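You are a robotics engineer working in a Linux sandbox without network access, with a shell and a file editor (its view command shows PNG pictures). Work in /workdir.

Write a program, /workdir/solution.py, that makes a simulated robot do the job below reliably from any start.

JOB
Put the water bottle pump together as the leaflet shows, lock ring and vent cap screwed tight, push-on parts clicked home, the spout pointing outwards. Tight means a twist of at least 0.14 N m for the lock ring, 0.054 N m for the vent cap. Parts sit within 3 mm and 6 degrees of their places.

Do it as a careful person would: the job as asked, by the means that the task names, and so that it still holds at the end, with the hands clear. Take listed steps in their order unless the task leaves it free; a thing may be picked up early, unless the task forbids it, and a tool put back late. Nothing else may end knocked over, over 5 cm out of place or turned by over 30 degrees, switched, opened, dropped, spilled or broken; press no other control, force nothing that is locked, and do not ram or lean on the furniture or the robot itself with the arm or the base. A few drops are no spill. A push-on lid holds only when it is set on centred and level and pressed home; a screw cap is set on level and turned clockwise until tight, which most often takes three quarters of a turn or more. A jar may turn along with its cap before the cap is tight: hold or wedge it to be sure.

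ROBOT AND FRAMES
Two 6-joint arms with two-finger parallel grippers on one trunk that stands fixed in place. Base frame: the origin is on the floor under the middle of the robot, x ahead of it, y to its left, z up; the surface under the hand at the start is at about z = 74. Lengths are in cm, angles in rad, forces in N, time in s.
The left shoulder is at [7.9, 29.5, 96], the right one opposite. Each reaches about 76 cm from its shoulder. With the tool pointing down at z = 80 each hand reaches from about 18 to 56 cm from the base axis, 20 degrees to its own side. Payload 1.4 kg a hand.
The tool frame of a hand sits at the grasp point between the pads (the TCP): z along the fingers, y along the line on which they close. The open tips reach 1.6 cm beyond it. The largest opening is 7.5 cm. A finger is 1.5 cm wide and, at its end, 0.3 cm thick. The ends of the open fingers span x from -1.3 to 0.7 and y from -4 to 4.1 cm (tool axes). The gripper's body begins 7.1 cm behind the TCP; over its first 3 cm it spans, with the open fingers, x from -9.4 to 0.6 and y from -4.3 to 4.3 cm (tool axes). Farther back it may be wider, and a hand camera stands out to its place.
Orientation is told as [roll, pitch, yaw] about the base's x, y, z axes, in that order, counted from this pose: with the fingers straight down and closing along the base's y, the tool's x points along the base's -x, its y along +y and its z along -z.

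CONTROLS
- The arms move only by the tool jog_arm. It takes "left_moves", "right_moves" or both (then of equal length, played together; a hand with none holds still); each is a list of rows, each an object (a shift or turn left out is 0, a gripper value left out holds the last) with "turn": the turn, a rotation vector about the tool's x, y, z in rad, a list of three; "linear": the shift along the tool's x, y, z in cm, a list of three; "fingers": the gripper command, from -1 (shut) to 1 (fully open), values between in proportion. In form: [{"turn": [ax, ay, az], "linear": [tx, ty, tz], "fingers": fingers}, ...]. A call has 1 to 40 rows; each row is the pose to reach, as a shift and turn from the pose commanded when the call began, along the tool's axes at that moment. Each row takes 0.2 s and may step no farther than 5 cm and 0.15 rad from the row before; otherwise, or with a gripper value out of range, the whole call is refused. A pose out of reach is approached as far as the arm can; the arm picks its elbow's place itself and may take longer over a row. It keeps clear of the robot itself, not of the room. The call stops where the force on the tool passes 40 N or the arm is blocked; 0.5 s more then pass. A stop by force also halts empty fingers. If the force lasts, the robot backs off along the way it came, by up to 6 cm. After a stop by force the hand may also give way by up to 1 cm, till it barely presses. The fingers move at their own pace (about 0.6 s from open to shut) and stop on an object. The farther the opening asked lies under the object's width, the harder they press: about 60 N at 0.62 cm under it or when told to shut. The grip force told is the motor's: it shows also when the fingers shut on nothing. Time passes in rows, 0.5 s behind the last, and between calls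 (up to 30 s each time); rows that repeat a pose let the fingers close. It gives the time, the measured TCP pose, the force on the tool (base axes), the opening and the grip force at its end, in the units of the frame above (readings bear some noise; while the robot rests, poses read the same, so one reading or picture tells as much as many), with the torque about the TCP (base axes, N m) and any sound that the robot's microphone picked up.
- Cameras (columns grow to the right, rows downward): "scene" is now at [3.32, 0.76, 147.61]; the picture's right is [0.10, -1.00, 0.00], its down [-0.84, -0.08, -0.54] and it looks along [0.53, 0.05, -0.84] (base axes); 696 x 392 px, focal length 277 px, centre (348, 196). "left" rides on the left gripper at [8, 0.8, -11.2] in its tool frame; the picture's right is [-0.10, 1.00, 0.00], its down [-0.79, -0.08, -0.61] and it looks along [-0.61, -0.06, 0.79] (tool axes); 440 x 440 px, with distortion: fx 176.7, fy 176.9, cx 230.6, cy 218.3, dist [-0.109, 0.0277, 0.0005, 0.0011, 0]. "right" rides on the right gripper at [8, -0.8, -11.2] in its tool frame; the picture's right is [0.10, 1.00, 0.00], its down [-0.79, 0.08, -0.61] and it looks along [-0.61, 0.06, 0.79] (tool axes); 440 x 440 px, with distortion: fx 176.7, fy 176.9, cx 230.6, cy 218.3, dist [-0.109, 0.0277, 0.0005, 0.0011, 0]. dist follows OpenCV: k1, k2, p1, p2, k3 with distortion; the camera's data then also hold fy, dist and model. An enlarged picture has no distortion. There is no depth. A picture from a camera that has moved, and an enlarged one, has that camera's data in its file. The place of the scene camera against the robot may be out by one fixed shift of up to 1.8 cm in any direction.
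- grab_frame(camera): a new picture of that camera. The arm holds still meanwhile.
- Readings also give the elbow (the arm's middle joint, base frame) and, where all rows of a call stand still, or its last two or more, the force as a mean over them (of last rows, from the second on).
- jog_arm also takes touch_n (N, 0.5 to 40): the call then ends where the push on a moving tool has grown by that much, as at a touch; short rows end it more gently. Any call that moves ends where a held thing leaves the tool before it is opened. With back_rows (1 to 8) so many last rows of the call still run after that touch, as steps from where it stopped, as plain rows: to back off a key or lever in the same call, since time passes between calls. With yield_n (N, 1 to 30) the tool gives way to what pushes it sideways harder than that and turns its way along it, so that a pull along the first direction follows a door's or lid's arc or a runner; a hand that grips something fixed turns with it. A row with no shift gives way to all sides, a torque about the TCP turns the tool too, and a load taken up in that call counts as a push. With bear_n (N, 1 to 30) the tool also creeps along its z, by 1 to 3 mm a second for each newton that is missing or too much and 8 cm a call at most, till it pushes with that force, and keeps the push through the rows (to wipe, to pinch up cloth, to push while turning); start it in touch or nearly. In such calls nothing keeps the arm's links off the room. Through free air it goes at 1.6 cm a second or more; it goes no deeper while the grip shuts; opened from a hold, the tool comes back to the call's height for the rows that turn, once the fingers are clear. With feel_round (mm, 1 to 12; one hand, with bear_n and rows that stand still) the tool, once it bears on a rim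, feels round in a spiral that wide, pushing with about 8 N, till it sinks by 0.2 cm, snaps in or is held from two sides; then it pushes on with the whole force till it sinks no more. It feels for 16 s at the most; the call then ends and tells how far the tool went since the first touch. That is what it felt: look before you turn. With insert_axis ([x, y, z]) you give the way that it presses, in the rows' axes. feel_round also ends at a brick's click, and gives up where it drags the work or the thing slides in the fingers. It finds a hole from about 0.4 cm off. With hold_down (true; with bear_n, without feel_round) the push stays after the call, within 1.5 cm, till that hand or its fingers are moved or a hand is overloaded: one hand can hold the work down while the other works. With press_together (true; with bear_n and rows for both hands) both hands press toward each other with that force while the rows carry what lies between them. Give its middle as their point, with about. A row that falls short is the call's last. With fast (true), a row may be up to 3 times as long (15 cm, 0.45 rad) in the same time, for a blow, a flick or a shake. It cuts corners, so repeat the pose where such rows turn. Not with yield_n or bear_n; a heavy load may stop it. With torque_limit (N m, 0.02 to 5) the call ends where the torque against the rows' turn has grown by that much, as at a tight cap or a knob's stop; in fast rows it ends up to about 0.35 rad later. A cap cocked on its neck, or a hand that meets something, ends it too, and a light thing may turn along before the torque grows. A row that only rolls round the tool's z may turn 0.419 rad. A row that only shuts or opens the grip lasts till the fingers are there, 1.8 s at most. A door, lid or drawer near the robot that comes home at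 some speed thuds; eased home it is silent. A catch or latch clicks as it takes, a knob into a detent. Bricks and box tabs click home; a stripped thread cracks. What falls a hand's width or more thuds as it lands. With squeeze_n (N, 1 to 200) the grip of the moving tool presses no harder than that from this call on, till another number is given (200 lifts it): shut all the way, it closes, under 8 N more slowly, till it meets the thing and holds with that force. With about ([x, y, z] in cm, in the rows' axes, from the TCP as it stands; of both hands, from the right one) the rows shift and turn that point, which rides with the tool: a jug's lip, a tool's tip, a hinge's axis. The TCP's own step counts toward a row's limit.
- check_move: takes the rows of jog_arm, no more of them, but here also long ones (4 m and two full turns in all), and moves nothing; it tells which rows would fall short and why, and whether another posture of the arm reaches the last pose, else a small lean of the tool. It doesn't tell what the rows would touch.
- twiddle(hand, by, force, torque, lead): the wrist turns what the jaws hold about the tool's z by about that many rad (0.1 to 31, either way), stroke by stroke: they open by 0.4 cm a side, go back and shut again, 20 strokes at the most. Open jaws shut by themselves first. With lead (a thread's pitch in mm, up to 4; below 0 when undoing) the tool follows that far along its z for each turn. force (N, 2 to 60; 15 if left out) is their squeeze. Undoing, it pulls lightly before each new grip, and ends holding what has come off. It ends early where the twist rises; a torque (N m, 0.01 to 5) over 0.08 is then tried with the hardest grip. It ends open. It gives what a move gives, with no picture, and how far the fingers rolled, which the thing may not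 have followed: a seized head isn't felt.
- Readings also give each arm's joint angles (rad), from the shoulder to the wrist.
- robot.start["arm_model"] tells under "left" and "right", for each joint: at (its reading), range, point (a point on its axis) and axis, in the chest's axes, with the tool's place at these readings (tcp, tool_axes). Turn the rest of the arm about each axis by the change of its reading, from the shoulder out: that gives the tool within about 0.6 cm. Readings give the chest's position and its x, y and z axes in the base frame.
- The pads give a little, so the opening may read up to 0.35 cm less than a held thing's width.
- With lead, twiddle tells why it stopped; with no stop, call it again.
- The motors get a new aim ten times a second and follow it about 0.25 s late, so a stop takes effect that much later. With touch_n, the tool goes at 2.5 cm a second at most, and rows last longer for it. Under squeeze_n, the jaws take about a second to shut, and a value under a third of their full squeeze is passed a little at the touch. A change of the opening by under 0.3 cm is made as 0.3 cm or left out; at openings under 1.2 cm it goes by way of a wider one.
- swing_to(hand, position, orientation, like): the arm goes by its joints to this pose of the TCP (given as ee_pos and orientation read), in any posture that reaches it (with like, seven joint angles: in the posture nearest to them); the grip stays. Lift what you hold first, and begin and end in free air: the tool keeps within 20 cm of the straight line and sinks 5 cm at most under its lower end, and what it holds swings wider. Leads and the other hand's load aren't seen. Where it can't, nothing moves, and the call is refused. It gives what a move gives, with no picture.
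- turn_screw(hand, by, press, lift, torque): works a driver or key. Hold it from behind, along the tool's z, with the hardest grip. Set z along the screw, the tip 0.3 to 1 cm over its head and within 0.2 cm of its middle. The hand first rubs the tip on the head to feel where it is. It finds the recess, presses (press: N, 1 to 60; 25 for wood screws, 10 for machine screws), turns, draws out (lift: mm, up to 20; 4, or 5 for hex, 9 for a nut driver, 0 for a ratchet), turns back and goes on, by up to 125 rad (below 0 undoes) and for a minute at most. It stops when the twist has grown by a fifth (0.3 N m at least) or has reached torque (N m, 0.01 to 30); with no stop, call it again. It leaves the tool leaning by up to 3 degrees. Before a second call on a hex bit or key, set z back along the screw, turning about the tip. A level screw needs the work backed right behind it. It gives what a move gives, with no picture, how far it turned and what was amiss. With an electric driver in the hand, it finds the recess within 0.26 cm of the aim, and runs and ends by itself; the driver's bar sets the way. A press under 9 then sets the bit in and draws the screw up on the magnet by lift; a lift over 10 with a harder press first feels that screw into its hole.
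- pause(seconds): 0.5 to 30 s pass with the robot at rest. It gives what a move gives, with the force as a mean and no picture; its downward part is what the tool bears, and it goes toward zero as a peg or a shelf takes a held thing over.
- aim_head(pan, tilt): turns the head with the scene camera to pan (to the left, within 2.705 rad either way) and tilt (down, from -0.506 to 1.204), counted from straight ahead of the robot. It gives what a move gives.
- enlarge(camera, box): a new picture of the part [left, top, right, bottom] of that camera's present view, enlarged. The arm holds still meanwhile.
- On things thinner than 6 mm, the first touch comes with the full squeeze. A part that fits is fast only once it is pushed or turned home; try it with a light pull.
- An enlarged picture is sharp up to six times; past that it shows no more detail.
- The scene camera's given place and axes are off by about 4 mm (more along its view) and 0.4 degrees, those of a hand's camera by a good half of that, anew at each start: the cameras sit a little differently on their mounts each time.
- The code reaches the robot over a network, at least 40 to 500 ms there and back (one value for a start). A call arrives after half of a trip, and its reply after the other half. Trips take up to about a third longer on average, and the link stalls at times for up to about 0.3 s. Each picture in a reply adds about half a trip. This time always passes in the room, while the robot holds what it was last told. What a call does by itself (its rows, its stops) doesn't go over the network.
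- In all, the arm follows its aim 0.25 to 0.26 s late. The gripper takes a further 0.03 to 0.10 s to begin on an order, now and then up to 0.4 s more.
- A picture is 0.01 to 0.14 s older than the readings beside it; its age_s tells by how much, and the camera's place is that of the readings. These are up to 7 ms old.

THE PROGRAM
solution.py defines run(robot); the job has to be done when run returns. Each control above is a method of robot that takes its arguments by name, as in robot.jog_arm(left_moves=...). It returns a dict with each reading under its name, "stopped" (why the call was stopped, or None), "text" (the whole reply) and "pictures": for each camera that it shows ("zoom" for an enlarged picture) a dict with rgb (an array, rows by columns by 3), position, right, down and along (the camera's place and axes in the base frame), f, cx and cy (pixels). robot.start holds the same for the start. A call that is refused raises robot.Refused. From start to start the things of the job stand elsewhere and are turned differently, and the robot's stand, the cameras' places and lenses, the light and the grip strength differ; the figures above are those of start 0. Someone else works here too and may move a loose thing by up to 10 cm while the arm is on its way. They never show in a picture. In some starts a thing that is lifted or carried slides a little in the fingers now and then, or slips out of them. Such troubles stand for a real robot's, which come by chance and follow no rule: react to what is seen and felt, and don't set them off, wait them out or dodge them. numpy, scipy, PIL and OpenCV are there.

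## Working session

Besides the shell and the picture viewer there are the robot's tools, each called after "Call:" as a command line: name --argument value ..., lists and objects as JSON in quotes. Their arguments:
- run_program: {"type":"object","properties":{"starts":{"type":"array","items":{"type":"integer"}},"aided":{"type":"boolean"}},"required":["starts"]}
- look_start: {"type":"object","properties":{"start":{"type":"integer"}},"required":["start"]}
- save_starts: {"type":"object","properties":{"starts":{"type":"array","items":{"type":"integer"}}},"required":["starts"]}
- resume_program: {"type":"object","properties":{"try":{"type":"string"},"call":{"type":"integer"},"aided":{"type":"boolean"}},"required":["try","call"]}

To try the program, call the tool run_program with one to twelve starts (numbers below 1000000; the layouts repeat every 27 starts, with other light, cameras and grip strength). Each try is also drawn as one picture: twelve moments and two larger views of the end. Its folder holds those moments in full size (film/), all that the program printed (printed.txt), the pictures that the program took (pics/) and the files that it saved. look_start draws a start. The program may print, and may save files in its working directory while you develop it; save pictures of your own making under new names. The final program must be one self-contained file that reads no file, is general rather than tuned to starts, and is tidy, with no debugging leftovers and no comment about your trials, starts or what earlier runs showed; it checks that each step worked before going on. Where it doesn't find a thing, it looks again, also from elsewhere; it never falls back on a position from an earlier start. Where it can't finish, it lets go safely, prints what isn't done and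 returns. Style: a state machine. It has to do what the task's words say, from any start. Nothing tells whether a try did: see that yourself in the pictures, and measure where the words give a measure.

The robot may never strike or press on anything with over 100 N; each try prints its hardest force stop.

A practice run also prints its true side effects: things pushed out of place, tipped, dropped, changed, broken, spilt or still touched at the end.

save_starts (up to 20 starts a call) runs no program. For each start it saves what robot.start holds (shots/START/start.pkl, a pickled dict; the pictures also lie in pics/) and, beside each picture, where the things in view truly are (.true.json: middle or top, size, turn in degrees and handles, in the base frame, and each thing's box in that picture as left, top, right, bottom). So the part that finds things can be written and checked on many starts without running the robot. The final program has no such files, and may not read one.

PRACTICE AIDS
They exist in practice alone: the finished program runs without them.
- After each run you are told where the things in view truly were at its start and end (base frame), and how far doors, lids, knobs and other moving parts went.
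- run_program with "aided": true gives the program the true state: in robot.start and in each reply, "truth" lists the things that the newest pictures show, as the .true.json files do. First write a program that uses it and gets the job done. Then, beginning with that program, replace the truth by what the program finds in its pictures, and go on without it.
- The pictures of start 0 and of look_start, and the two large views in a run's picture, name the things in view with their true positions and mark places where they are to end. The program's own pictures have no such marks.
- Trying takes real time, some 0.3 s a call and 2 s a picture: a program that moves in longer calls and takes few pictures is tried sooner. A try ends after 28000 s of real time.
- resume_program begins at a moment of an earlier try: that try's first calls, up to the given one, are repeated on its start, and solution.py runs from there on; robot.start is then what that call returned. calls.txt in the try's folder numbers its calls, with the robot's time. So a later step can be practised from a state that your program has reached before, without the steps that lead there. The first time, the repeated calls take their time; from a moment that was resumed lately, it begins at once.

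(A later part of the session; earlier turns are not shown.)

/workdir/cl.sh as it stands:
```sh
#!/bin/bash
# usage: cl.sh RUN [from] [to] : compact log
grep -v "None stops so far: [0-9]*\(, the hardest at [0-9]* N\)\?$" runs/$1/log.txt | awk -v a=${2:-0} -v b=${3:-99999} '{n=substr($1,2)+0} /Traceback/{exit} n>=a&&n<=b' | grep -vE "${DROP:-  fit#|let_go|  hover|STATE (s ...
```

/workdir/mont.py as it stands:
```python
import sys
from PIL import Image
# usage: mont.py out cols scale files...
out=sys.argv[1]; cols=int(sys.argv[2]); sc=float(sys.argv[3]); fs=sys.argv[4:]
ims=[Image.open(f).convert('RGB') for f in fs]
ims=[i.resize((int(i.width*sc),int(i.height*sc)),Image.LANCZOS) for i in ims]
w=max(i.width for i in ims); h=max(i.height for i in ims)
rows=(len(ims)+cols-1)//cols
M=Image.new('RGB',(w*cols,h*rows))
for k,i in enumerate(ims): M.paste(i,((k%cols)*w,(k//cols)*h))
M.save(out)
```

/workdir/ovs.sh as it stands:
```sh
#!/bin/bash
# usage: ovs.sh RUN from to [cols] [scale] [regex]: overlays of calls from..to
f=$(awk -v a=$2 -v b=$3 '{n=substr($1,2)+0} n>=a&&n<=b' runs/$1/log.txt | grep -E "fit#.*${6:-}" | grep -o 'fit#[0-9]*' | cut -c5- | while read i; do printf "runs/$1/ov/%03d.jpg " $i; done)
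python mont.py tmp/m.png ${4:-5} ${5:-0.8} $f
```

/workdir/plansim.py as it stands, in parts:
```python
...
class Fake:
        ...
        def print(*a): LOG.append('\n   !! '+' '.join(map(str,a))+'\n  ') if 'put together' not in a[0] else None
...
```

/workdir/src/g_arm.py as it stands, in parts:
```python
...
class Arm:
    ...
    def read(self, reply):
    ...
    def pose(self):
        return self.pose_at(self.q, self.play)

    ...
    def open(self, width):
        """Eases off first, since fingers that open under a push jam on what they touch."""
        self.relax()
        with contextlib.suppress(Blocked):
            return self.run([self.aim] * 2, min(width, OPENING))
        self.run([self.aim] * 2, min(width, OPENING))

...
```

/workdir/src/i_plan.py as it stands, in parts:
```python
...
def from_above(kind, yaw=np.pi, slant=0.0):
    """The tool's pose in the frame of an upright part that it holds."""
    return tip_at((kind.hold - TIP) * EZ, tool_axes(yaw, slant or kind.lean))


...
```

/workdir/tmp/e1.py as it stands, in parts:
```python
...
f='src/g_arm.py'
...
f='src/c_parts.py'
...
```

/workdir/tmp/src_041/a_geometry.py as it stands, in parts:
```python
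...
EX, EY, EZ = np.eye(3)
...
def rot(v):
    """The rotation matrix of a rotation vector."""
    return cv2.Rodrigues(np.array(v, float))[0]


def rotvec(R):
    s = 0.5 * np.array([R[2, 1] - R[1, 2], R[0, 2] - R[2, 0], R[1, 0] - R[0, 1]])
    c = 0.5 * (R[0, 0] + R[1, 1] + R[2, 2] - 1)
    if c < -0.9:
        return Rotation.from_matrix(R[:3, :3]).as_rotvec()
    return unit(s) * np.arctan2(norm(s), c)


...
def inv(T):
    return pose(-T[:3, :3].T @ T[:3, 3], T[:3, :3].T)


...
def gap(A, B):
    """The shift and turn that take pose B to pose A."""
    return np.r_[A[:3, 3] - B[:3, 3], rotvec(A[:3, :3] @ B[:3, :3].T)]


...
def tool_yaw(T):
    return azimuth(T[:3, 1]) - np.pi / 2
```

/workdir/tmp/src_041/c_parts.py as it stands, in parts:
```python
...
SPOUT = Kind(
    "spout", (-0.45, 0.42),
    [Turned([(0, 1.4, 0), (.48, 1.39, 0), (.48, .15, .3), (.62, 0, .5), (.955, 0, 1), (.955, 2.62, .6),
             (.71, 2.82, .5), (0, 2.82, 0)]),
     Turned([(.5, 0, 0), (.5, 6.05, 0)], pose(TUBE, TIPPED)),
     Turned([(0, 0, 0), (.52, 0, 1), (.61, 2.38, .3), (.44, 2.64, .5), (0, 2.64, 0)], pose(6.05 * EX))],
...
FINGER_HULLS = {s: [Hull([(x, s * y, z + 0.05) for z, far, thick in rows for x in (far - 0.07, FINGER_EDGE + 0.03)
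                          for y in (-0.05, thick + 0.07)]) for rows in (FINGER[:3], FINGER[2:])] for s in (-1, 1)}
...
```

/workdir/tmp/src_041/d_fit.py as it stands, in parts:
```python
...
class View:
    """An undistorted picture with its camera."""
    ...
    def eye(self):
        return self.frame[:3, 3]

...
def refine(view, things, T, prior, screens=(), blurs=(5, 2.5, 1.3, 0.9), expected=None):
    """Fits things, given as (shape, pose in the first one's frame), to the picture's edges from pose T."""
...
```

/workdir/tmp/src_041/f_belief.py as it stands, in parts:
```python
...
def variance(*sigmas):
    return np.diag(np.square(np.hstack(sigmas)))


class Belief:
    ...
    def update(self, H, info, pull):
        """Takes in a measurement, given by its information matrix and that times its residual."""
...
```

Call:
run_program --starts '[47,52,48,40,53,49,46,39]'

```text
start 47: the program ran to its end; ended at 1635 s after 889 calls; force stops 0; side effects: none; picture: runs/047_start47/film.png
truly, at the start (base frame, cm): pump body middle [30.1, 50.1, 76.9], turned 85.0 degrees; seal ring middle [54.4, 45.8, 74.4], turned -22.0 degrees; valve ball middle [41.3, 30.9, 75.2], turned -47.0 degrees; bellows middle [43.4, 52.4, 77.6], turned 2.0 degrees; valve cage middle [36.9, 40.8, 75.3], turned -95.0 degrees; lock ring middle [25.6, 37.6, 74.9], turned -41.0 degrees; vent cap middle [33.7, 32.8, 74.8], turned 113.0 degrees; riser pipe middle [46.5, 38.7, 74.8], turned -5.0 degrees; spout middle [71.4, 21.3, 74.8], turned -167.0 degrees; press top middle [54.3, 25.5, 75.0], turned -167.0 degrees; small dish middle [41.3, 30.9, 74.5], turned -47.0 degrees
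truly, at the end (base frame, cm): pump body middle [44.9, 18.2, 76.9], turned 70.0 degrees; seal ring middle [44.9, 18.1, 78.4], turned 52.0 degrees; bellows middle [44.9, 18.1, 82.4], turned -139.0 degrees; lock ring middle [44.8, 18.1, 79.3], turned 24.0 degrees; vent cap middle [43.2, 13.6, 78.0], turned -100.0 degrees; riser pipe middle [46.5, 22.8, 80.4], turned -137.0 degrees; spout middle [47.4, 25.5, 83.6], turned 71.0 degrees; press top middle [44.9, 18.1, 86.0], turned -80.0 degrees; small dish middle [41.3, 30.9, 74.5], turned -47.0 degrees
The pump is put together.

start 52: the program ran to its end; ended at 1749 s after 960 calls; force stops 0; side effects: none; picture: runs/047_start52/film.png
truly, at the start (base frame, cm): pump body middle [49.7, 41.8, 76.9], turned 34.0 degrees; seal ring middle [42.3, 50.1, 74.4], turned -171.0 degrees; valve ball middle [34.1, 45.6, 75.2], turned -34.0 degrees; bellows middle [34.0, 33.9, 77.6], turned 140.0 degrees; valve cage middle [34.9, 54.4, 75.3], turned 138.0 degrees; lock ring middle [26.7, 56.6, 74.9], turned -51.0 degrees; vent cap middle [57.6, 23.9, 74.8], turned -109.0 degrees; riser pipe middle [65.7, 11.2, 74.8], turned -151.0 degrees; spout middle [40.2, 28.1, 74.8], turned 164.0 degrees; press top middle [69.3, 30.9, 75.0], turned 89.0 degrees; small dish middle [34.1, 45.6, 74.5], turned -34.0 degrees
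truly, at the end (base frame, cm): pump body middle [46.3, 16.1, 76.9], turned 69.0 degrees; seal ring middle [46.4, 16.1, 78.4], turned -134.0 degrees; valve ball middle [46.3, 16.0, 79.8], turned 1.0 degrees; bellows middle [46.3, 16.0, 82.4], turned -56.0 degrees; valve cage middle [46.3, 16.0, 80.1], turned 151.0 degrees; lock ring middle [46.3, 16.0, 79.3], turned 45.0 degrees; vent cap middle [44.6, 11.5, 78.0], turned 25.0 degrees; riser pipe middle [48.1, 20.7, 80.4], turned -155.0 degrees; spout middle [49.1, 23.3, 83.6], turned 69.0 degrees; press top middle [46.3, 16.0, 86.0], turned 106.0 degrees; small dish middle [34.1, 45.6, 74.5], turned -34.0 degrees
fetch: the riser pipe is not where it was
The pump is put together.

start 48: the program ran to its end; ended at 2077 s after 1025 calls; force stops 0; side effects: none; picture: runs/047_start48/film.png
truly, at the start (base frame, cm): pump body middle [60.2, 31.3, 76.9], turned 28.0 degrees; seal ring middle [35.5, 29.0, 74.4], turned -93.0 degrees; valve ball middle [41.5, 19.2, 75.2], turned -64.0 degrees; bellows middle [47.5, 0.8, 77.6], turned -141.0 degrees; valve cage middle [54.7, 7.8, 75.3], turned -24.0 degrees; lock ring middle [39.1, 8.6, 74.9], turned 121.0 degrees; vent cap middle [53.8, -21.3, 74.8], turned -47.0 degrees; riser pipe middle [51.5, 17.5, 74.8], turned -139.0 degrees; spout middle [42.1, -11.3, 74.8], turned 112.0 degrees; press top middle [61.4, -7.5, 75.0], turned -77.0 degrees; new lamp disc middle [42.0, -40.0, 74.9], turned -90.0 degrees; small dish middle [41.5, 19.2, 74.5], turned -64.0 degrees; spot lamp base middle [49.0, -55.0, 76.9], turned -90.0 degrees; frosted lens middle [52.0, -37.0, 74.8], turned -90.0 degrees; burnt lamp disc middle [38.0, -65.0,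 74.9], turned -90.0 degrees; reflector middle [60.0, -43.0, 75.2], turned -90.0 degrees
truly, at the end (base frame, cm): pump body middle [40.5, 4.4, 76.9], turned 44.0 degrees; seal ring middle [40.4, 4.3, 78.4], turned -3.0 degrees; valve ball middle [40.4, 4.3, 79.8], turned -35.0 degrees; bellows middle [40.4, 4.3, 82.4], turned -109.0 degrees; valve cage middle [40.4, 4.3, 80.1], turned -82.0 degrees; lock ring middle [40.4, 4.3, 79.3], turned 128.0 degrees; vent cap middle [36.9, 1.0, 78.0], turned -80.0 degrees; riser pipe middle [44.0, 7.8, 80.4], turned 149.0 degrees; spout middle [46.0, 9.7, 83.6], turned 44.0 degrees; press top middle [40.4, 4.3, 86.0], turned -33.0 degrees; new lamp disc middle [42.0, -40.0, 74.9], turned -90.0 degrees; frosted lens middle [52.0, -37.0, 74.8], turned -90.0 degrees; small dish middle [41.5, 19.2, 74.5], turned -64.0 degrees; spot lamp base middle [49.0, -55.0, 76.9], turned -90.0 degrees; burnt lamp disc middle [38.0, -65.0, 74.9], turned -90.0 degrees; reflector middle [60.0, -43.0, 75.2], turned -90.0 degrees
fetch: the left arm doesn't go where it is sent
The pump is put together.

start 40: the program ran to its end; ended at 2799 s after 1315 calls; force stops 0; side effects: none; picture: runs/047_start40/film.png
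truly, at the start (base frame, cm): pump body middle [35.9, 4.8, 76.9], turned 26.0 degrees; seal ring middle [75.5, 4.1, 74.4], turned -150.0 degrees; valve ball middle [50.7, 3.5, 75.2], turned -138.0 degrees; bellows middle [65.0, -2.7, 77.6], turned -64.0 degrees; valve cage middle [58.4, -12.9, 75.3], turned -39.0 degrees; lock ring middle [41.7, -10.2, 74.9], turned -63.0 degrees; vent cap middle [52.4, -3.8, 74.8], turned 30.0 degrees; riser pipe middle [26.0, -19.5, 74.8], turned -127.0 degrees; spout middle [43.6, -26.2, 74.8], turned -42.0 degrees; press top middle [51.6, -19.2, 75.0], turned -5.0 degrees; small dish middle [50.7, 3.5, 74.5], turned -138.0 degrees; frosted lens middle [14.1, -38.2, 74.8], turned -135.0 degrees; leaflet middle [64.7, -31.0, 87.3], turned -135.0 degrees
truly, at the end (base frame, cm): pump body middle [35.3, -4.3, 76.9], turned -51.0 degrees; seal ring middle [35.2, -4.2, 78.4], turned -52.0 degrees; valve ball middle [35.2, -4.2, 79.8], turned 95.0 degrees; bellows middle [35.2, -4.2, 82.4], turned 8.0 degrees; lock ring middle [35.2, -4.2, 79.3], turned -6.0 degrees; vent cap middle [32.2, -0.5, 78.0], turned -112.0 degrees; riser pipe middle [38.3, -8.1, 80.4], turned 145.0 degrees; spout middle [36.8, -28.0, 75.4], turned -171.0 degrees; press top middle [51.6, -19.2, 75.0], turned -5.0 degrees; leaflet middle [21.8, -71.3, 87.3], turned -135.0 degrees; leaflet middle [64.7, -31.0, 87.3], turned -135.0 degrees; spot lamp base middle [-0.7, -48.8, 76.9], turned -135.0 degrees
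fit: the lock ring catches on the bellows
fit: the spout can't be seen in the hand
fit: the spout can't be seen in the hand
survey: the spout is nowhere to be seen
fetch: no way to bring the spout
EXC py", line 2485, in work
    state = state() if self.visits <= PATIENCE else self.give_up()
            ~~~~~^^
  File "solution.py", line 2758, in g
    if D.troubles.count(D.troubles[-1])>TROUBLES: raise TooLong()
                                                  ^^^^^^^^^^^^^^^
<run_path>.TooLong

start 53: the program ran to its end; ended at 2263 s after 1064 calls; force stops 1, the hardest at 40 N; side effects: none; picture: runs/047_start53/film.png
truly, at the start (base frame, cm): pump body middle [56.0, 18.4, 76.9], turned 100.0 degrees; seal ring middle [63.0, -2.3, 74.4], turned -140.0 degrees; valve ball middle [49.5, 7.0, 75.2], turned -143.0 degrees; bellows middle [42.1, -12.4, 77.6], turned 139.0 degrees; valve cage middle [74.9, 16.5, 75.3], turned -177.0 degrees; lock ring middle [47.7, -20.8, 74.9], turned 167.0 degrees; vent cap middle [40.6, -26.1, 74.8], turned -111.0 degrees; riser pipe middle [51.2, -11.7, 74.8], turned -89.0 degrees; spout middle [34.8, -19.0, 74.8], turned -103.0 degrees; press top middle [44.5, -1.5, 75.0], turned -125.0 degrees; reflector middle [15.6, -48.1, 75.2], turned -135.0 degrees; frosted lens middle [14.1, -38.2, 74.8], turned -135.0 degrees; leaflet middle [21.8, -71.3, 87.3], turned -135.0 degrees; spot lamp base middle [-0.7, -48.8, 76.9], turned -135.0 degrees; back door middle [32.9, 85.4, 101.9], turned to 91.0 degrees (shut 0.0, open 92.0); louvre middle [-1.4, -66.5, 74.8], turned -135.0 degrees
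truly, at the end (base frame, cm): pump body middle [33.9, -5.0, 76.9], turned -53.0 degrees; seal ring middle [33.7, -4.9, 78.4], turned 8.0 degrees; valve ball middle [33.8, -4.8, 79.8], turned 78.0 degrees; bellows middle [33.8, -4.8, 82.4], turned 103.0 degrees; lock ring middle [33.8, -4.8, 79.3], turned 83.0 degrees; vent cap middle [30.9, -1.0, 78.0], turned -45.0 degrees; riser pipe middle [36.8, -8.8, 80.4], turned 143.0 degrees; spout middle [37.8, -27.1, 75.4], turned -127.0 degrees; press top middle [44.5, -1.5, 75.0], turned -125.0 degrees; reflector middle [15.6, -48.1, 75.2], turned -135.0 degrees; leaflet middle [21.8, -71.3, 87.3], turned -135.0 degrees; spot lamp base middle [-0.7, -48.8, 76.9], turned -135.0 degrees; leaflet middle [67.7, -25.9, 87.3], turned -133.0 degrees
truly, parts that move: back door turns from 0 (shut) to 92 (open) degrees: 91 at the start, 91 to 91 on the way, 91 at the end
fetch: the valve cage is not where it was
fit: the left arm stopped in row 3 (left hand): the force on the tool passed its limit at 40 N (the readings are from after the stop); the commanded pose is now the measured one
fit: the spout can't be seen in the hand
fetch: no way to bring the spout
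check: the spout is not where it was
EXC py", line 2485, in work
    state = state() if self.visits <= PATIENCE else self.give_up()
            ~~~~~^^
  File "solution.py", line 2758, in g
    if D.troubles.count(D.troubles[-1])>TROUBLES: raise TooLong()
                                                  ^^^^^^^^^^^^^^^
<run_path>.TooLong

start 49: the program ran to its end; ended at 1878 s after 1036 calls; force stops 0; side effects: none; picture: runs/047_start49/film.png
truly, at the start (base frame, cm): pump body middle [53.0, -5.2, 76.9], turned -90.0 degrees; seal ring middle [41.0, -15.1, 74.4], turned 44.0 degrees; valve ball middle [46.2, 8.4, 75.2], turned -93.0 degrees; bellows middle [60.0, -23.5, 77.6], turned 42.0 degrees; valve cage middle [44.6, 18.5, 75.3], turned 168.0 degrees; lock ring middle [53.5, 23.7, 74.9], turned -37.0 degrees; vent cap middle [34.4, -14.2, 74.8], turned 161.0 degrees; riser pipe middle [46.9, -7.1, 74.8], turned 164.0 degrees; spout middle [59.8, -14.8, 74.8], turned -5.0 degrees; press top middle [39.9, -1.9, 75.0], turned -166.0 degrees; small dish middle [46.2, 8.4, 74.5], turned -93.0 degrees
truly, at the end (base frame, cm): pump body middle [37.4, 13.5, 76.9], turned 69.0 degrees; seal ring middle [37.4, 13.3, 78.4], turned -157.0 degrees; valve ball middle [37.4, 13.4, 79.8], turned 78.0 degrees; bellows middle [37.4, 13.3, 82.4], turned -28.0 degrees; valve cage middle [37.4, 13.4, 80.1], turned -37.0 degrees; lock ring middle [37.4, 13.4, 79.3], turned 174.0 degrees; vent cap middle [35.6, 8.9, 78.0], turned -24.0 degrees; riser pipe middle [39.2, 18.1, 80.4], turned -157.0 degrees; spout middle [40.2, 20.7, 83.6], turned 69.0 degrees; press top middle [37.4, 13.3, 86.0], turned 124.0 degrees; new lamp disc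 middle [42.0, -55.0, 74.9], turned -90.0 degrees; frosted lens middle [52.0, -52.0, 74.8], turned -90.0 degrees
The pump is put together.

start 46: the program ran to its end; ended at 2495 s after 1134 calls; force stops 0; side effects: none; picture: runs/047_start46/film.png
truly, at the start (base frame, cm): pump body middle [51.6, 0.3, 76.9], turned -79.0 degrees; seal ring middle [30.8, 0.9, 74.4], turned -43.0 degrees; valve ball middle [41.6, 18.0, 75.2], turned -88.0 degrees; bellows middle [38.4, 28.3, 77.6], turned 145.0 degrees; valve cage middle [41.6, 6.1, 75.3], turned 180.0 degrees; lock ring middle [52.3, 39.6, 74.9], turned -78.0 degrees; vent cap middle [42.0, -20.9, 74.8], turned 8.0 degrees; riser pipe middle [42.2, -5.6, 74.8], turned -147.0 degrees; spout middle [57.9, -16.0, 74.8], turned 142.0 degrees; press top middle [54.1, 15.3, 75.0], turned 57.0 degrees; small dish middle [41.6, 18.0, 74.5], turned -88.0 degrees; new lamp disc middle [37.0, -45.0, 74.9], turned -90.0 degrees; frosted lens middle [47.0, -42.0, 74.8], turned -90.0 degrees
truly, at the end (base frame, cm): pump body middle [36.5, 5.6, 76.9], turned 49.0 degrees; seal ring middle [36.2, 5.5, 78.4], turned 141.0 degrees; valve ball middle [36.4, 5.5, 79.8], turned -40.0 degrees; bellows middle [36.4, 5.5, 82.4], turned 105.0 degrees; valve cage middle [36.4, 5.5, 80.1], turned 19.0 degrees; lock ring middle [36.4, 5.5, 79.3], turned -129.0 degrees; vent cap middle [33.2, 1.9, 78.0], turned -61.0 degrees; riser pipe middle [39.6, 9.3, 80.4], turned -146.0 degrees; spout middle [41.4, 11.5, 83.6], turned 50.0 degrees; press top middle [36.4, 5.5, 86.0], turned 173.0 degrees; new lamp disc middle [37.0, -45.0, 74.9], turned -90.0 degrees; frosted lens middle [47.0, -42.0, 74.8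], turned -90.0 degrees; spot lamp base middle [44.0, -60.0, 76.9], turned -90.0 degrees; small dish middle [41.6, 18.0, 74.5], turned -88.0 degrees; reflector middle [55.0, -48.0, 75.2], turned -90.0 degrees; burnt lamp disc middle [33.0, -70.0, 74.9], turned -90.0 degrees
fetch: the right arm stopped in row 6 (right hand): the held thing left the tool; the commanded pose is now the measured one
fetch: row 15 steps farther than a row can; nothing moved
The pump is put together.

start 39: the program ran to its end; ended at 1994 s after 1117 calls; force stops 0; side effects: none; picture: runs/047_start39/film.png
truly, at the start (base frame, cm): pump body middle [37.3, -14.7, 76.9], turned -75.0 degrees; seal ring middle [57.2, 0.2, 74.4], turned -11.0 degrees; valve ball middle [50.7, 13.4, 75.2], turned -86.0 degrees; bellows middle [49.7, -10.5, 77.6], turned -171.0 degrees; valve cage middle [58.7, 12.8, 75.3], turned 100.0 degrees; lock ring middle [46.2, 24.3, 74.9], turned -33.0 degrees; vent cap middle [50.1, 2.5, 74.8], turned -27.0 degrees; riser pipe middle [54.0, -31.9, 74.8], turned -108.0 degrees; spout middle [64.9, -7.4, 74.8], turned -121.0 degrees; press top middle [58.6, -17.0, 75.0], turned 104.0 degrees; small dish middle [50.7, 13.4, 74.5], turned -86.0 degrees
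truly, at the end (base frame, cm): pump body middle [41.8, -7.9, 76.9], turned -49.0 degrees; seal ring middle [41.7, -7.7, 78.4], turned 19.0 degrees; valve ball middle [41.7, -7.8, 79.8], turned -94.0 degrees; bellows middle [41.7, -7.7, 82.4], turned 22.0 degrees; valve cage middle [41.7, -7.8, 80.1], turned 126.0 degrees; lock ring middle [41.7, -7.8, 79.3], turned 166.0 degrees; vent cap middle [38.5, -4.2, 78.0], turned -165.0 degrees; riser pipe middle [45.0, -11.5, 80.4], turned 146.0 degrees; spout middle [46.8, -13.7, 83.6], turned -49.0 degrees; press top middle [41.7, -7.7, 86.0], turned 95.0 degrees; new lamp disc middle [42.0, -55.0, 74.9], turned -90.0 degrees; frosted lens middle [52.0, -52.0, 74.8], turned -90.0 degrees; small dish middle [50.7, 13.4, 74.5], turned -86.0 degrees
fetch: the right arm stopped in row 6 (right hand): the held thing left the tool; the commanded pose is now the measured one
fit: the spout can't be seen in the hand
fit: the spout can't be seen in the hand
fetch: the right arm can't be set there
fetch: the right arm can't be set there
The pump is put together.
```

```bash
cd /workdir; grep -n "TROUBLE" runs/047_*/log.txt | cut -c1-210; n=$(grep -m1 "spout can't be seen" runs/047_start40/log.txt | sed -E 's/^\[([0-9]+).*/\1/'); DROP=" s [a-z ]+ 0\.[6-9]|let_go" ./cl.sh 047_start40 $((n-50)) $((n+2)); ./ovs.sh 047_start40 $((n-50)) $n 5 1.0 spout
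```

```text
runs/047_start39/log.txt:247:[247 326] TROUBLE Blocked('the right arm stopped in row 6 (right hand): the held thing left the tool; the commanded pose is now the measured one') run < follow < slide_to < lift < w
runs/047_start39/log.txt:653:[907 1688] TROUBLE Setback("the spout can't be seen in the hand") look < land < engage < set_on < fit
runs/047_start39/log.txt:688:[958 1765] TROUBLE Setback("the spout can't be seen in the hand") look < land < engage < set_on < fit
runs/047_start39/log.txt:756:[1056 1914] TROUBLE Setback("the right arm can't be set there") hover < hover_ < reach < take < pick < bring < fetch
runs/047_start39/log.txt:766:[1065 1925] TROUBLE Setback("the right arm can't be set there") hover < hover_ < reach < take < pick < bring < fetch
runs/047_start40/log.txt:446:[578 1043] TROUBLE Setback('the lock ring catches on the bellows') hook < set_on < fit
runs/047_start40/log.txt:798:[1184 2549] TROUBLE Setback("the spout can't be seen in the hand") look < land < engage < set_on < fit
runs/047_start40/log.txt:833:[1233 2648] TROUBLE Setback("the spout can't be seen in the hand") look < land < engage < set_on < fit
runs/047_start40/log.txt:860:[1289 2754] TROUBLE Setback('the spout is nowhere to be seen') survey
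runs/047_start40/log.txt:878:[1302 2777] TROUBLE Setback('no way to bring the spout') drag < bring < fetch
runs/047_start40/log.txt:896:[1315 2799] TROUBLE Setback('no way to bring the spout') drag < bring < fetch
runs/047_start40/log.txt:929:    if D.troubles.count(D.troubles[-1])>TROUBLES: raise TooLong()
runs/047_start46/log.txt:95:[82 150] TROUBLE Blocked('the right arm stopped in row 6 (right hand): the held thing left the tool; the commanded pose is now the measured one') run < follow < slide_to < lift < wit
runs/047_start46/log.txt:672:[965 2145] TROUBLE Refused('row 15 steps farther than a row can; nothing moved') _answer < call < call < call < run < follow < travel < hand_over < bring < fetch
runs/047_start48/log.txt:172:[190 286] TROUBLE Setback("the left arm doesn't go where it is sent") hover < hover_ < reach < take < pick < bring < fetch
runs/047_start52/log.txt:465:[675 1295] TROUBLE Lost('the riser pipe is not where it was') reach < take < pick < bring < fetch
runs/047_start53/log.txt:169:[160 254] TROUBLE Lost('the valve cage is not where it was') reach < take < pick < move < <genexpr> < bring < fetch
runs/047_start53/log.txt:697:[958 2065] TROUBLE Blocked('the left arm stopped in row 3 (left hand): the force on the tool passed its limit at 40 N (the readings are from after the stop); the commanded pose is n
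runs/047_start53/log.txt:731:[1007 2155] TROUBLE Setback("the spout can't be seen in the hand") look < land < engage < set_on < fit
runs/047_start53/log.txt:758:[1038 2216] TROUBLE Setback('no way to bring the spout') drag < bring < fetch
runs/047_start53/log.txt:776:[1052 2237] TROUBLE Lost('the spout is not where it was') check
runs/047_start53/log.txt:794:[1064 2262] TROUBLE Setback('no way to bring the spout') drag < bring < fetch
runs/047_start53/log.txt:827:    if D.troubles.count(D.troubles[-1])>TROUBLES: raise TooLong()
1134 STATE survey spout
1139 STATE fetch spout
1139 station spout -> right
1139 take spout left 0.20
1141 fit#374 l spout 0.82 219 [ 0.14  0.15 -0.  ] [-0.3  0.3  0.1]
1143 hover l 1 calls; miss [ 0.09  0.04 -0.03] [-0.3 -0.4  0.3] up 33 lag [  7  23  -5 -14 -12  -7]
1144 fit#375 l spout 0.84 298 [-0.07 -0.14 -0.04] [-0.1 -0.3 -0.1]
1147 hover l 3 calls; miss [-0.02 -0.    0.01] [-0.3 -0.4  0.2] up 35 lag [  7  22  -3 -15 -11  -7]
1149 descend [-0.03  0.17 -0.19  0.42  0.52 -0.22] F [-4.  2.  3.  1.  9.  2.]
1151 hand_over left
1152 fit#376 l spout 0.84 223 [-0.11  0.18  0.07] [0.2 0.3 0. ]
1154 fit#377 l spout 0.90 214 [ 0.18 -0.22 -0.04] [-0.5 -0.3  0.4]
1155 take spout right 0.00
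1157 fit#379 r spout 0.75 202 [-0.02 -0.12  0.27] [0.1 0.1 0.2]
1160 hover r 2 calls; miss [ 0.19  0.03 -0.02] [-0.2  0.2 -0.1] up 27 lag [  3  20   5 -18   8   6]
1161 fit#380 r spout 0.75 250 [ 0.03 -0.03  0.19] [0.1 0.2 0.5]
1163 hover r 2 calls; miss [-0.01 -0.1   0.01] [-0.7  0.5  0.2] up 21 lag [  3  15   5 -17   7   4]
1164 descend [-0.05  0.12 -0.1   0.51 -0.45 -0.12] F [ 0. -0.  2. -5.  8.  3.]
1169 STATE fit spout
1169 hold left spout
1172 fit#381 l pump body 0.70 606 [-0.03 -0.18 -0.09] [-0.1  0.1  0. ]
1174 hover l 1 calls; miss [-0.19 -0.09  0.03] [ 0.3  0.1 -0.4] up 33 lag [ 12  23  -3 -16  12   8]
1175 fit#382 l pump body 0.70 340 [0.14 0.06 0.01] [0.1 0.  0.5]
1176 hover l 1 calls; miss [0.08 0.07 0.  ] [ 0.2 -0.  -0. ] up 30 lag [  7  22  -2 -16   9   5]
1178 descend [-0.1  -0.07 -0.03 -0.16 -0.02  0.04] F [-3.  4.  6.  2.  4. -7.]
1182 engage right 
1182 land right 
1183 fit#383 r pump body 0.51 348 [-0.01  0.01  0.07] [0.2 0.4 1.6]
1184 fit#384 r spout 0.27 249 [0.12 0.2  0.11] [ 3.1  1.7 -2.8]
1184 TROUBLE Setback("the spout can't be seen in the hand") look < land < engage < set_on < fit
1184 STATE recover spout
```

View /workdir/tmp/m.png

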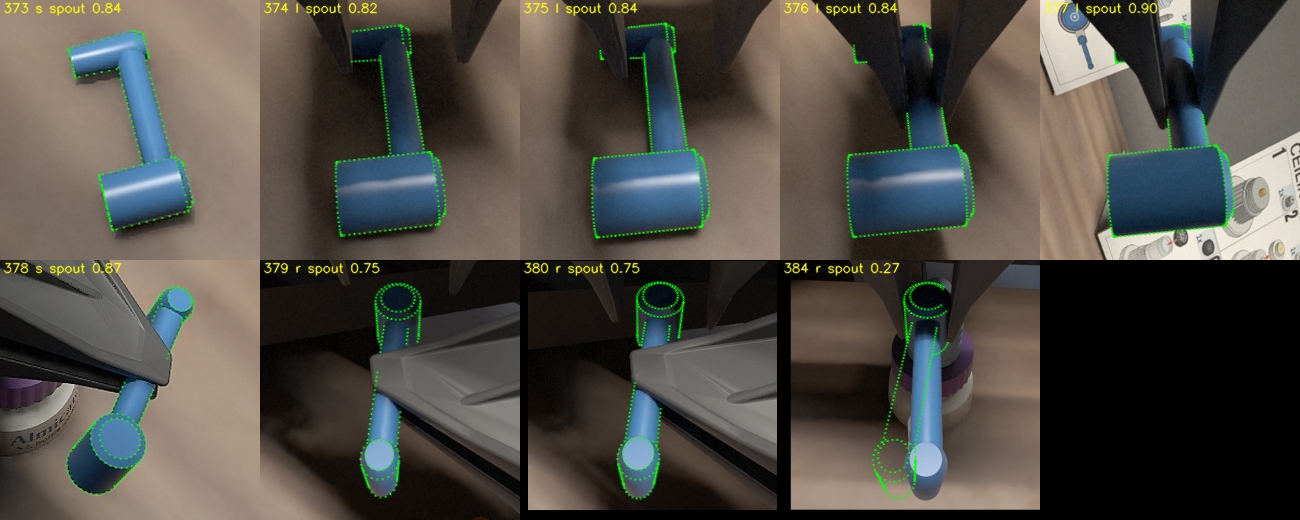

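```bash
cd /workdir && python - <<'E'
import pickle,numpy as np
from scipy.spatial.transform import Rotation as Ro
np.set_printoptions(precision=2,suppress=True,linewidth=200)
R=pickle.load(open('/workdir/runs/047_start40/rec.pkl','rb'))
for n,name,k,r,a in R:
    if 1163<=n<=1170: print(n,name,'L',r['left_ee_pos'],r['left_orientation'],r['left_width'],r['left_grip_force'],'R',r['right_ee_pos'],r['right_orientation'],r['right_width'],r['right_grip_force'])
E
f=""; for s in "047_start40 1233" "047_start39 907" "047_start39 958" "047_start53 1007"; do set -- $s; f="$f $(awk -v a=$(($2-35)) -v b=$2 '{n=substr($1,2)+0} n>=a&&n<=b' runs/$1/log.txt | grep -E "fit#.*spout" | grep -o 'fit#[0-9]*' | cut -c5- | tail -4 | while read i; do printf "runs/$1/ov/%03d.jpg " $i; done)"; done; python mont.py tmp/m.png 4 1.0 $f; for r in runs/0{39,40,41,47}*; do awk -v r=$r '/STATE fit spout/{s=1} s&&/fit#.* [lr] spout/{print r,$0; s=0}' $r/log.txt; done | cut -c1-120
```

```text
1163 jog_arm L [27.71, -7.07, 93.42] [-1.363, 0.021, -0.218] 0.9 29.7 R [24.91, -7.41, 93.67] [-0.236, -0.234, 2.742] 3.74 0.0
1164 jog_arm L [27.71, -7.08, 93.43] [-1.365, 0.021, -0.218] 0.9 29.6 R [24.83, -7.45, 93.0] [-0.211, -0.241, 2.737] 3.74 0.2
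1165 jog_arm L [27.72, -7.08, 93.43] [-1.365, 0.021, -0.218] 0.9 29.3 R [24.81, -7.47, 92.8] [-0.204, -0.243, 2.735] 1.82 29.0
1166 jog_arm L [27.78, -7.06, 93.44] [-1.363, 0.021, -0.216] 0.9 29.9 R [24.81, -7.47, 92.79] [-0.204, -0.243, 2.735] 1.82 29.7
1167 jog_arm L [27.79, -7.05, 93.44] [-1.363, 0.019, -0.216] 2.5 0.1 R [24.8, -7.47, 92.79] [-0.204, -0.243, 2.735] 1.82 29.2
1168 jog_arm L [29.02, -2.32, 94.31] [-1.356, 0.026, -0.21] 2.5 0.1 R [24.8, -7.48, 92.77] [-0.203, -0.243, 2.735] 1.82 29.3
1169 jog_arm L [31.11, 38.69, 103.74] [-0.021, -0.368, 0.371] 2.5 0.0 R [24.79, -7.49, 92.75] [-0.203, -0.243, 2.735] 1.82 29.0
1170 jog_arm L [30.43, 38.87, 103.72] [0.003, -0.344, 0.358] 2.5 0.1 R [30.71, -39.24, 103.53] [-0.007, -0.349, -0.341] 1.82 28.8
runs/039_start1 [903 1711]   fit#290 r spout 0.79 245 [-0.07  0.01 -0.05] [0.6 0.3 1. ]
runs/039_start17 [862 1530]   fit#269 r spout 0.71 249 [ 0.31  0.11 -0.04] [ 0.1 -0.1  1.4]
runs/039_start3 [1078 2027]   fit#303 r spout 0.56 242 [-0.27  0.34 -0.26] [-0.9  0.1 -3.8]
runs/039_start6 [1018 1942]   fit#311 l spout 0.77 230 [-0.02 -0.16 -0.06] [-0.4 -0.1 -0.8]
runs/039_start7 [1058 2092]   fit#323 l spout 0.74 250 [-0.09 -0.14 -0.02] [ 0.1  0.4 -0.8]
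runs/039_start9 [912 1928]   fit#280 r spout 0.73 230 [-0.02 -0.01  0.07] [ 0.5 -0.2  0.6]
runs/041_start23 [961 1798]   fit#301 l spout 0.77 249 [ 0.32 -0.21  0.04] [-0.7  0.3 -0. ]
runs/041_start24 [1074 2159]   fit#347 l spout 0.72 255 [ 0.07 -0.01  0.51] [-0.9  0.5 -0.9]
runs/041_start4 [1012 1928]   fit#322 r spout 0.68 251 [-0.1   0.22  0.51] [ 3.4  3.5 -3.5]
runs/047_start39 [907 1688]   fit#299 r spout 0.41 248 [-0.08  0.05 -0.03] [ 2.3  3.  -5.3]
runs/047_start39 [958 1765]   fit#313 r spout 0.28 229 [0.18 0.76 0.24] [-6.7 -5.4  1.4]
runs/047_start39 [1006 1841]   fit#327 r spout 0.68 246 [0.2  0.12 0.07] [ 0.3  0.5 -4. ]
runs/047_start40 [1184 2549]   fit#384 r spout 0.27 249 [0.12 0.2  0.11] [ 3.1  1.7 -2.8]
runs/047_start40 [1233 2648]   fit#398 r spout 0.33 235 [-0.24  0.5  -0.07] [11.9  8.5 -2.2]
runs/047_start46 [1026 2282]   fit#334 l spout 0.71 242 [ 0.19 -0.14 -0.07] [-0.6  0.5 -0.9]
runs/047_start47 [803 1514]   fit#250 l spout 0.72 229 [-0.04 -0.26 -0.13] [-1.5  0.   0. ]
runs/047_start48 [911 1886]   fit#276 l spout 0.74 257 [ 0.18 -0.08  0.05] [-1.   0.1 -0.6]
runs/047_start49 [876 1616]   fit#270 l spout 0.76 244 [ 0.04 -0.19 -0.29] [-0.9  0.2 -0.1]
runs/047_start52 [850 1583]   fit#268 l spout 0.67 244 [ 0.21 -0.22 -0.23] [-1.6  0.1  2.7]
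runs/047_start53 [967 2080]   fit#329 r spout 0.80 248 [ 0.24  0.29 -0.11] [ 0.9 -0.2  0.5]
runs/047_start53 [1007 2155]   fit#339 r spout 0.35 243 [-0.17  0.4  -0.04] [10.   6.6 -3.3]
```

View /workdir/tmp/m.png

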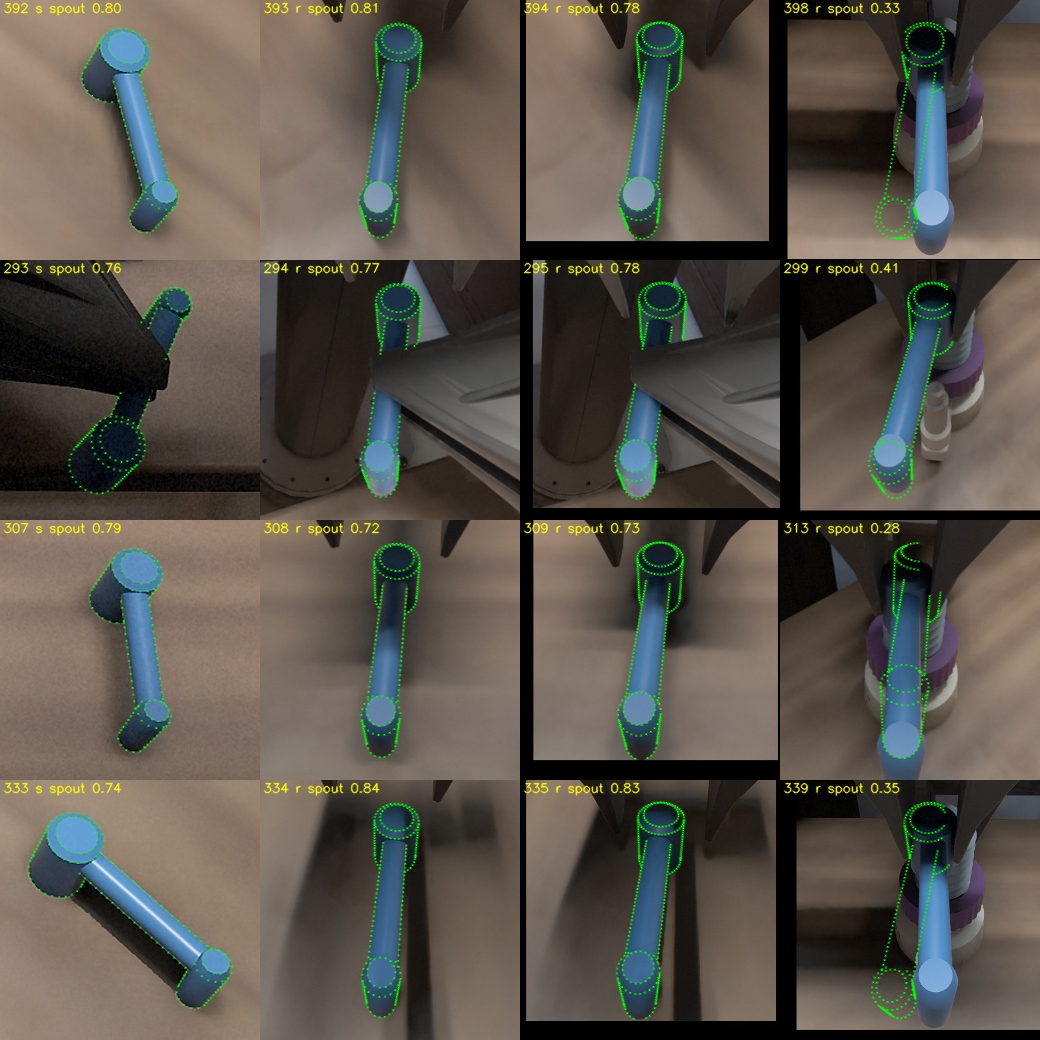

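```bash
cd /workdir && cat off.py | head -40; cat > tmp/t.py <<'E'
exec(open('/workdir/off.py').read())
ims=[]
for run,k in (('047_start40',384),('047_start40',398),('047_start39',299),('047_start39',313),('047_start53',339)):
    v,side,name,T0,Tf,mem,arms=pickle.load(open('/workdir/runs/%s/ov/%03d.pkl'%(run,k),'rb'))
    view=View.__new__(View); view.__dict__.update(v); view.planes={}; view.directed={}
    A,w=arms[1]; screens=[(FINGER_HULLS[s],A@pose(s*w/2*EY)) for s in (-1,1)]
    sh=[(SPOUT.shape,np.eye(4))]; prior=np.linalg.inv(variance([.4]*3,.2,.2,.3))
    best=max((refine(view,sh,T0@pose(1.2*EZ)@pose(R=rot(a*EZ)@rot(b*EY))@pose(-1.2*EZ),prior,screens) for a in np.arange(-.4,.41,.1) for b in (-.4,-.2,0,.2,.4)),key=lambda f:f.score)
    D_=inv(T0)@best.T; print(run,k,'%.2f'%best.score,D_[:3,3],np.degrees(rotvec(D_[:3,:3])),'hand',A[:3,3],np.degrees(tool_yaw(A)), 'local',(inv(A)@best.T)[:3,3],np.degrees(gap(inv(A)@best.T,inv(from_above(SPOUT)))[3:]))
E
python tmp/t.py
```

```text
import glob,os
_src=''.join(open(f).read() for f in sorted(glob.glob('/workdir/src/*.py')))+open('/workdir/exp/dev.py').read()
exec(compile(_src,'all','exec'),globals())
os.makedirs('/workdir/tmp/o',exist_ok=True); os.chdir('/workdir/tmp/o'); D=Dev()
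def parked(H):
    for a in H.arms: a.q=a.home.copy(); a.aim=a.q.copy(); a.width=7.5
import json
def zoom_of(run,n,_c={}):
    if run not in _c:
        calls=[int(l.split()[0]) for l in open('/workdir/runs/%s/calls.txt'%run) if 'enlarge' in l]
        _c[run]=dict(zip(calls,sorted(glob.glob('/workdir/runs/%s/pics/*_zoom.png'%run),key=lambda f:int(f.split('/')[-1].split('_')[0]))))
    p=_c[run][n][:-4]; j=json.load(open(p+'.json')); j['rgb']=cv2.imread(p+'.png')[:,:,::-1]; return View(j)Traceback (most recent call last):
  File "/workdir/tmp/t.py", line 8, in <module>
    best=max((refine(view,sh,T0@pose(1.2*EZ)@pose(R=rot(a*EZ)@rot(b*EY))@pose(-1.2*EZ),prior,screens) for a in np.arange(-.4,.41,.1) for b in (-.4,-.2,0,.2,.4)),key=lambda f:f.score)
  File "/workdir/tmp/t.py", line 8, in <genexpr>
    best=max((refine(view,sh,T0@pose(1.2*EZ)@pose(R=rot(a*EZ)@rot(b*EY))@pose(-1.2*EZ),prior,screens) for a in np.arange(-.4,.41,.1) for b in (-.4,-.2,0,.2,.4)),key=lambda f:f.score)
              ~~~~~~^^^^^^^^^^^^^^^^^^^^^^^^^^^^^^^^^^^^^^^^^^^^^^^^^^^^^^^^^^^^^^^^^^^^^^^^^^^^^^^^^
  File "all", line 515, in refine
  File "all", line 480, in find_edges
  File "all", line 480, in <genexpr>
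  File "all", line 449, in sample
cv2.error: OpenCV(4.12.0) :-1: error: (-5:Bad argument) in function 'remap'
> Overload resolution failed:
>  - src is not a numpy array, neither a scalar
>  - Expected Ptr<cv::UMat> for argument 'src'
```

```bash
cd /workdir && cat src/d_fit.py | sed -n 1,141p
```

```text
# ---------------------------------------------------------------- fitting shapes to pictures

def camera_frame(picture):
    axes = np.array([picture["right"], picture["down"], picture["along"]], float).T
    return pose(picture["position"], Rotation.from_matrix(axes).as_matrix())


class View:
    """An undistorted picture with its camera."""

    def __init__(self, picture):
        self.frame = self.told = camera_frame(picture)
        self.f, self.centre = float(picture["f"]), np.array([picture["cx"], picture["cy"]], float) - 0.5
        self.rgb = np.ascontiguousarray(picture["rgb"])
        self.size = np.array(self.rgb.shape[1::-1])
        r, g, b = cv2.split(cv2.GaussianBlur(self.rgb.astype(np.float32), (0, 0), 0.8))
        self.planes = cv2.merge([(r + g + b) / 3, 1.2 * (r - g), 1.2 * (b - g)])

    @property
    def eye(self):
        return self.frame[:3, 3]

    def project(self, points):
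        c = apply(inv(self.frame), points)
        return self.centre + self.f * c[..., :2] / np.maximum(c[..., 2:], 1e-3)

    def ray(self, pixel):
        return self.frame[:3, :3] @ unit(np.r_[(np.asarray(pixel) - self.centre) / self.f, 1])

    def on_plane(self, pixel, z):
        d = self.ray(pixel)
        return self.eye + d * (z - self.eye[2]) / min(d[2], -1e-3)

    def inside(self, pixels, margin=2):
        return ((pixels > margin) & (pixels < self.size - 1 - margin)).all(-1)

    def sample(self, image, pixels):
        return cv2.remap(image, pixels.astype(np.float32), None, cv2.INTER_LINEAR, borderMode=cv2.BORDER_REPLICATE)


class Outline:
    """The visible edges of some things in a view, and how they move with the first thing's pose."""

    def __init__(self, view, things, screens=(), spacing=5.0):
        origin = things[0][1][:3, 3]
        step = spacing * norm(view.eye - origin) / view.f
        rows = []
        for shape, T in things:
            e = np.vstack([piece.edges(apply(inv(T), view.eye), step) for piece in shape])
            R = T[:3, :3]
            rows.append(np.c_[apply(T, e[:, :3]), e[:, 3:6] @ R.T, e[:, 6:9] @ R.T, e[:, 9]])
        e = np.vstack(rows)
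        e = e[view.inside(view.project(e[:, :3]))]
        e = e[~hidden([*things, *screens], e[:, :3] + 0.025 * e[:, 6:9], view.eye)]
        self.points, self.weight = e[:, :3], e[:, 9]
        self.pixels = view.project(self.points)
        t = view.project(self.points + 0.01 * e[:, 3:6]) - self.pixels
        self.along = t / np.maximum(np.linalg.norm(t, axis=1, keepdims=True), 1e-9)
        self.across = np.c_[self.along[:, 1], -self.along[:, 0]]
        depth = apply(inv(view.frame), self.points)[:, 2:]
        g = np.c_[view.f * self.across, -((self.pixels - view.centre) * self.across).sum(1)] / depth
        g = g @ view.frame[:3, :3].T
        self.jacobian = np.c_[g, np.cross(self.points - origin, g)]

    def find_edges(self, view, reach, keep=5):
        """For each point, the offsets across the outline of the clearest edges, and their clearness."""
        s = np.arange(-reach - 2, reach + 3)
        line = self.pixels[:, None] + s[None, :, None] * self.across[:, None]
        profile = sum(view.sample(view.planes, line + k * self.along[:, None]) for k in (-1.5, 0, 1.5)) / 3
        g = np.linalg.norm(profile[:, 2:] - profile[:, :-2], axis=2) / 2
        left, mid, right = g[:, :-2], g[:, 1:-1], g[:, 2:]
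        contrast = mid / (0.02 * profile[:, 2:-2, 0] + 1.2)
        clear = np.where((mid > left) & (mid >= right), contrast ** 2 / (1 + contrast ** 2), 0)
        clear *= np.sqrt(mid / (ndimage.maximum_filter1d(g, 9, axis=1)[:, 1:-1] + 1e-6))
        offset = s[2:-2] + 0.5 * (right - left) / np.maximum(2 * mid - left - right, 1e-6)
        best = np.argsort(-clear, axis=1)[:, :keep]
        return np.take_along_axis(np.clip(offset, -reach, reach), best, 1), np.take_along_axis(clear, best, 1)


class Fit:
    """A fitted pose, the share of the outline that lies on edges, and the pose's information matrix."""

    def __init__(self, T, score, count, info):
        self.T, self.score, self.count, self.info = T, score, count, info


def spread(shift, tilt, turn=None, axis=EZ):
    """The information matrix of a pose known to within a shift, a tilt of the axis and a turn about it."""
    info = np.zeros((6, 6))
    info[:3, :3] = np.diag(np.ones(3) / np.square(shift))
    along = np.outer(axis, axis)
    info[3:, 3:] = (np.eye(3) - along) / tilt ** 2 + along / (tilt if turn is None else turn) ** 2
    return info


def refine(view, things, T, prior, screens=(), blurs=(5, 2.5, 1.3, 0.9), expected=None):
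    """Fits things, given as (shape, pose in the first one's frame), to the picture's edges from pose T."""
    expected = T if expected is None else expected
    fit = Fit(T, 0.0, 0, np.zeros((6, 6)))
    for blur in blurs:
        line = Outline(view, [(shape, T @ at) for shape, at in things], screens)
        if len(line.points) < 10:
            return Fit(T, 0.0, 0, np.zeros((6, 6)))
        offset, clear = line.find_edges(view, int(2.5 * blur) + 2)
        J, d, off = line.jacobian, np.zeros(6), gap(T, expected)
        for sigma in blur * np.array([1.2, 1, 1, 0.8, 0.8, 0.7, 0.7]):
            miss = offset - (J @ d)[:, None]
            p = clear * np.exp(-0.5 * (miss / sigma) ** 2)
            total = p.sum(1) + 1e-9
            w = line.weight * total / (total + 0.25) / (4 * sigma ** 2)
            info = J.T @ (w[:, None] * J)
            d += np.linalg.solve(info + prior, J.T @ (w * (p * miss).sum(1) / total) - prior @ (off + d))
        T = nudged(T, d)
        near = (clear * np.exp(-0.5 * ((offset - (J @ d)[:, None]) / 1.2) ** 2)).max(1)
        fit = Fit(T, float(near @ line.weight / line.weight.sum()), len(near), info)
    return fit


def slide(view, things, T, reach, screens=(), count=3):
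    """The poses within reach of T, across the line of sight, at which the outline meets most edges."""
    line = Outline(view, [(shape, T @ at) for shape, at in things], screens)
    if len(line.points) < 10:
        return []
    if not hasattr(view, "directed"):
        small = cv2.GaussianBlur(view.planes, (0, 0), 1.0)
        gx, gy = (cv2.Sobel(small, cv2.CV_32F, *o, ksize=1) / 2 for o in ((1, 0), (0, 1)))
        level = (0.02 * small[..., 0] + 1.2) ** 2
        xx, xy, yy = ((a * b).sum(2) / level for a, b in ((gx, gx), (gx, gy), (gy, gy)))
        view.directed = [cv2.GaussianBlur(m / (1 + xx + yy), (0, 0), 1.5)[::2, ::2] for m in (xx - yy, 2 * xy)]
    depth = apply(inv(view.frame), T[:3, 3])[2]
    n = int(np.clip(reach * view.f / depth / 2, 2, 100))
    a, b = (np.pad(m, n) for m in view.directed)
    total = np.zeros((2 * n + 1, 2 * n + 1), np.float32)
    for (u, v), (nx, ny), w in zip((line.pixels / 2).round().astype(int), line.across, line.weight):
        window = np.s_[v:v + 2 * n + 1, u:u + 2 * n + 1]
        total += w * (nx * nx - ny * ny) * a[window] + w * 2 * nx * ny * b[window]
    peaks = np.argwhere(total == ndimage.maximum_filter(total, 7))
    peaks = peaks[np.argsort(-total[tuple(peaks.T)])][:count]
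    return [nudged(T, np.r_[view.frame[:3, :2] @ (2.0 * (p[::-1] - n)) * depth / view.f, 0, 0, 0]) for p in peaks]
```

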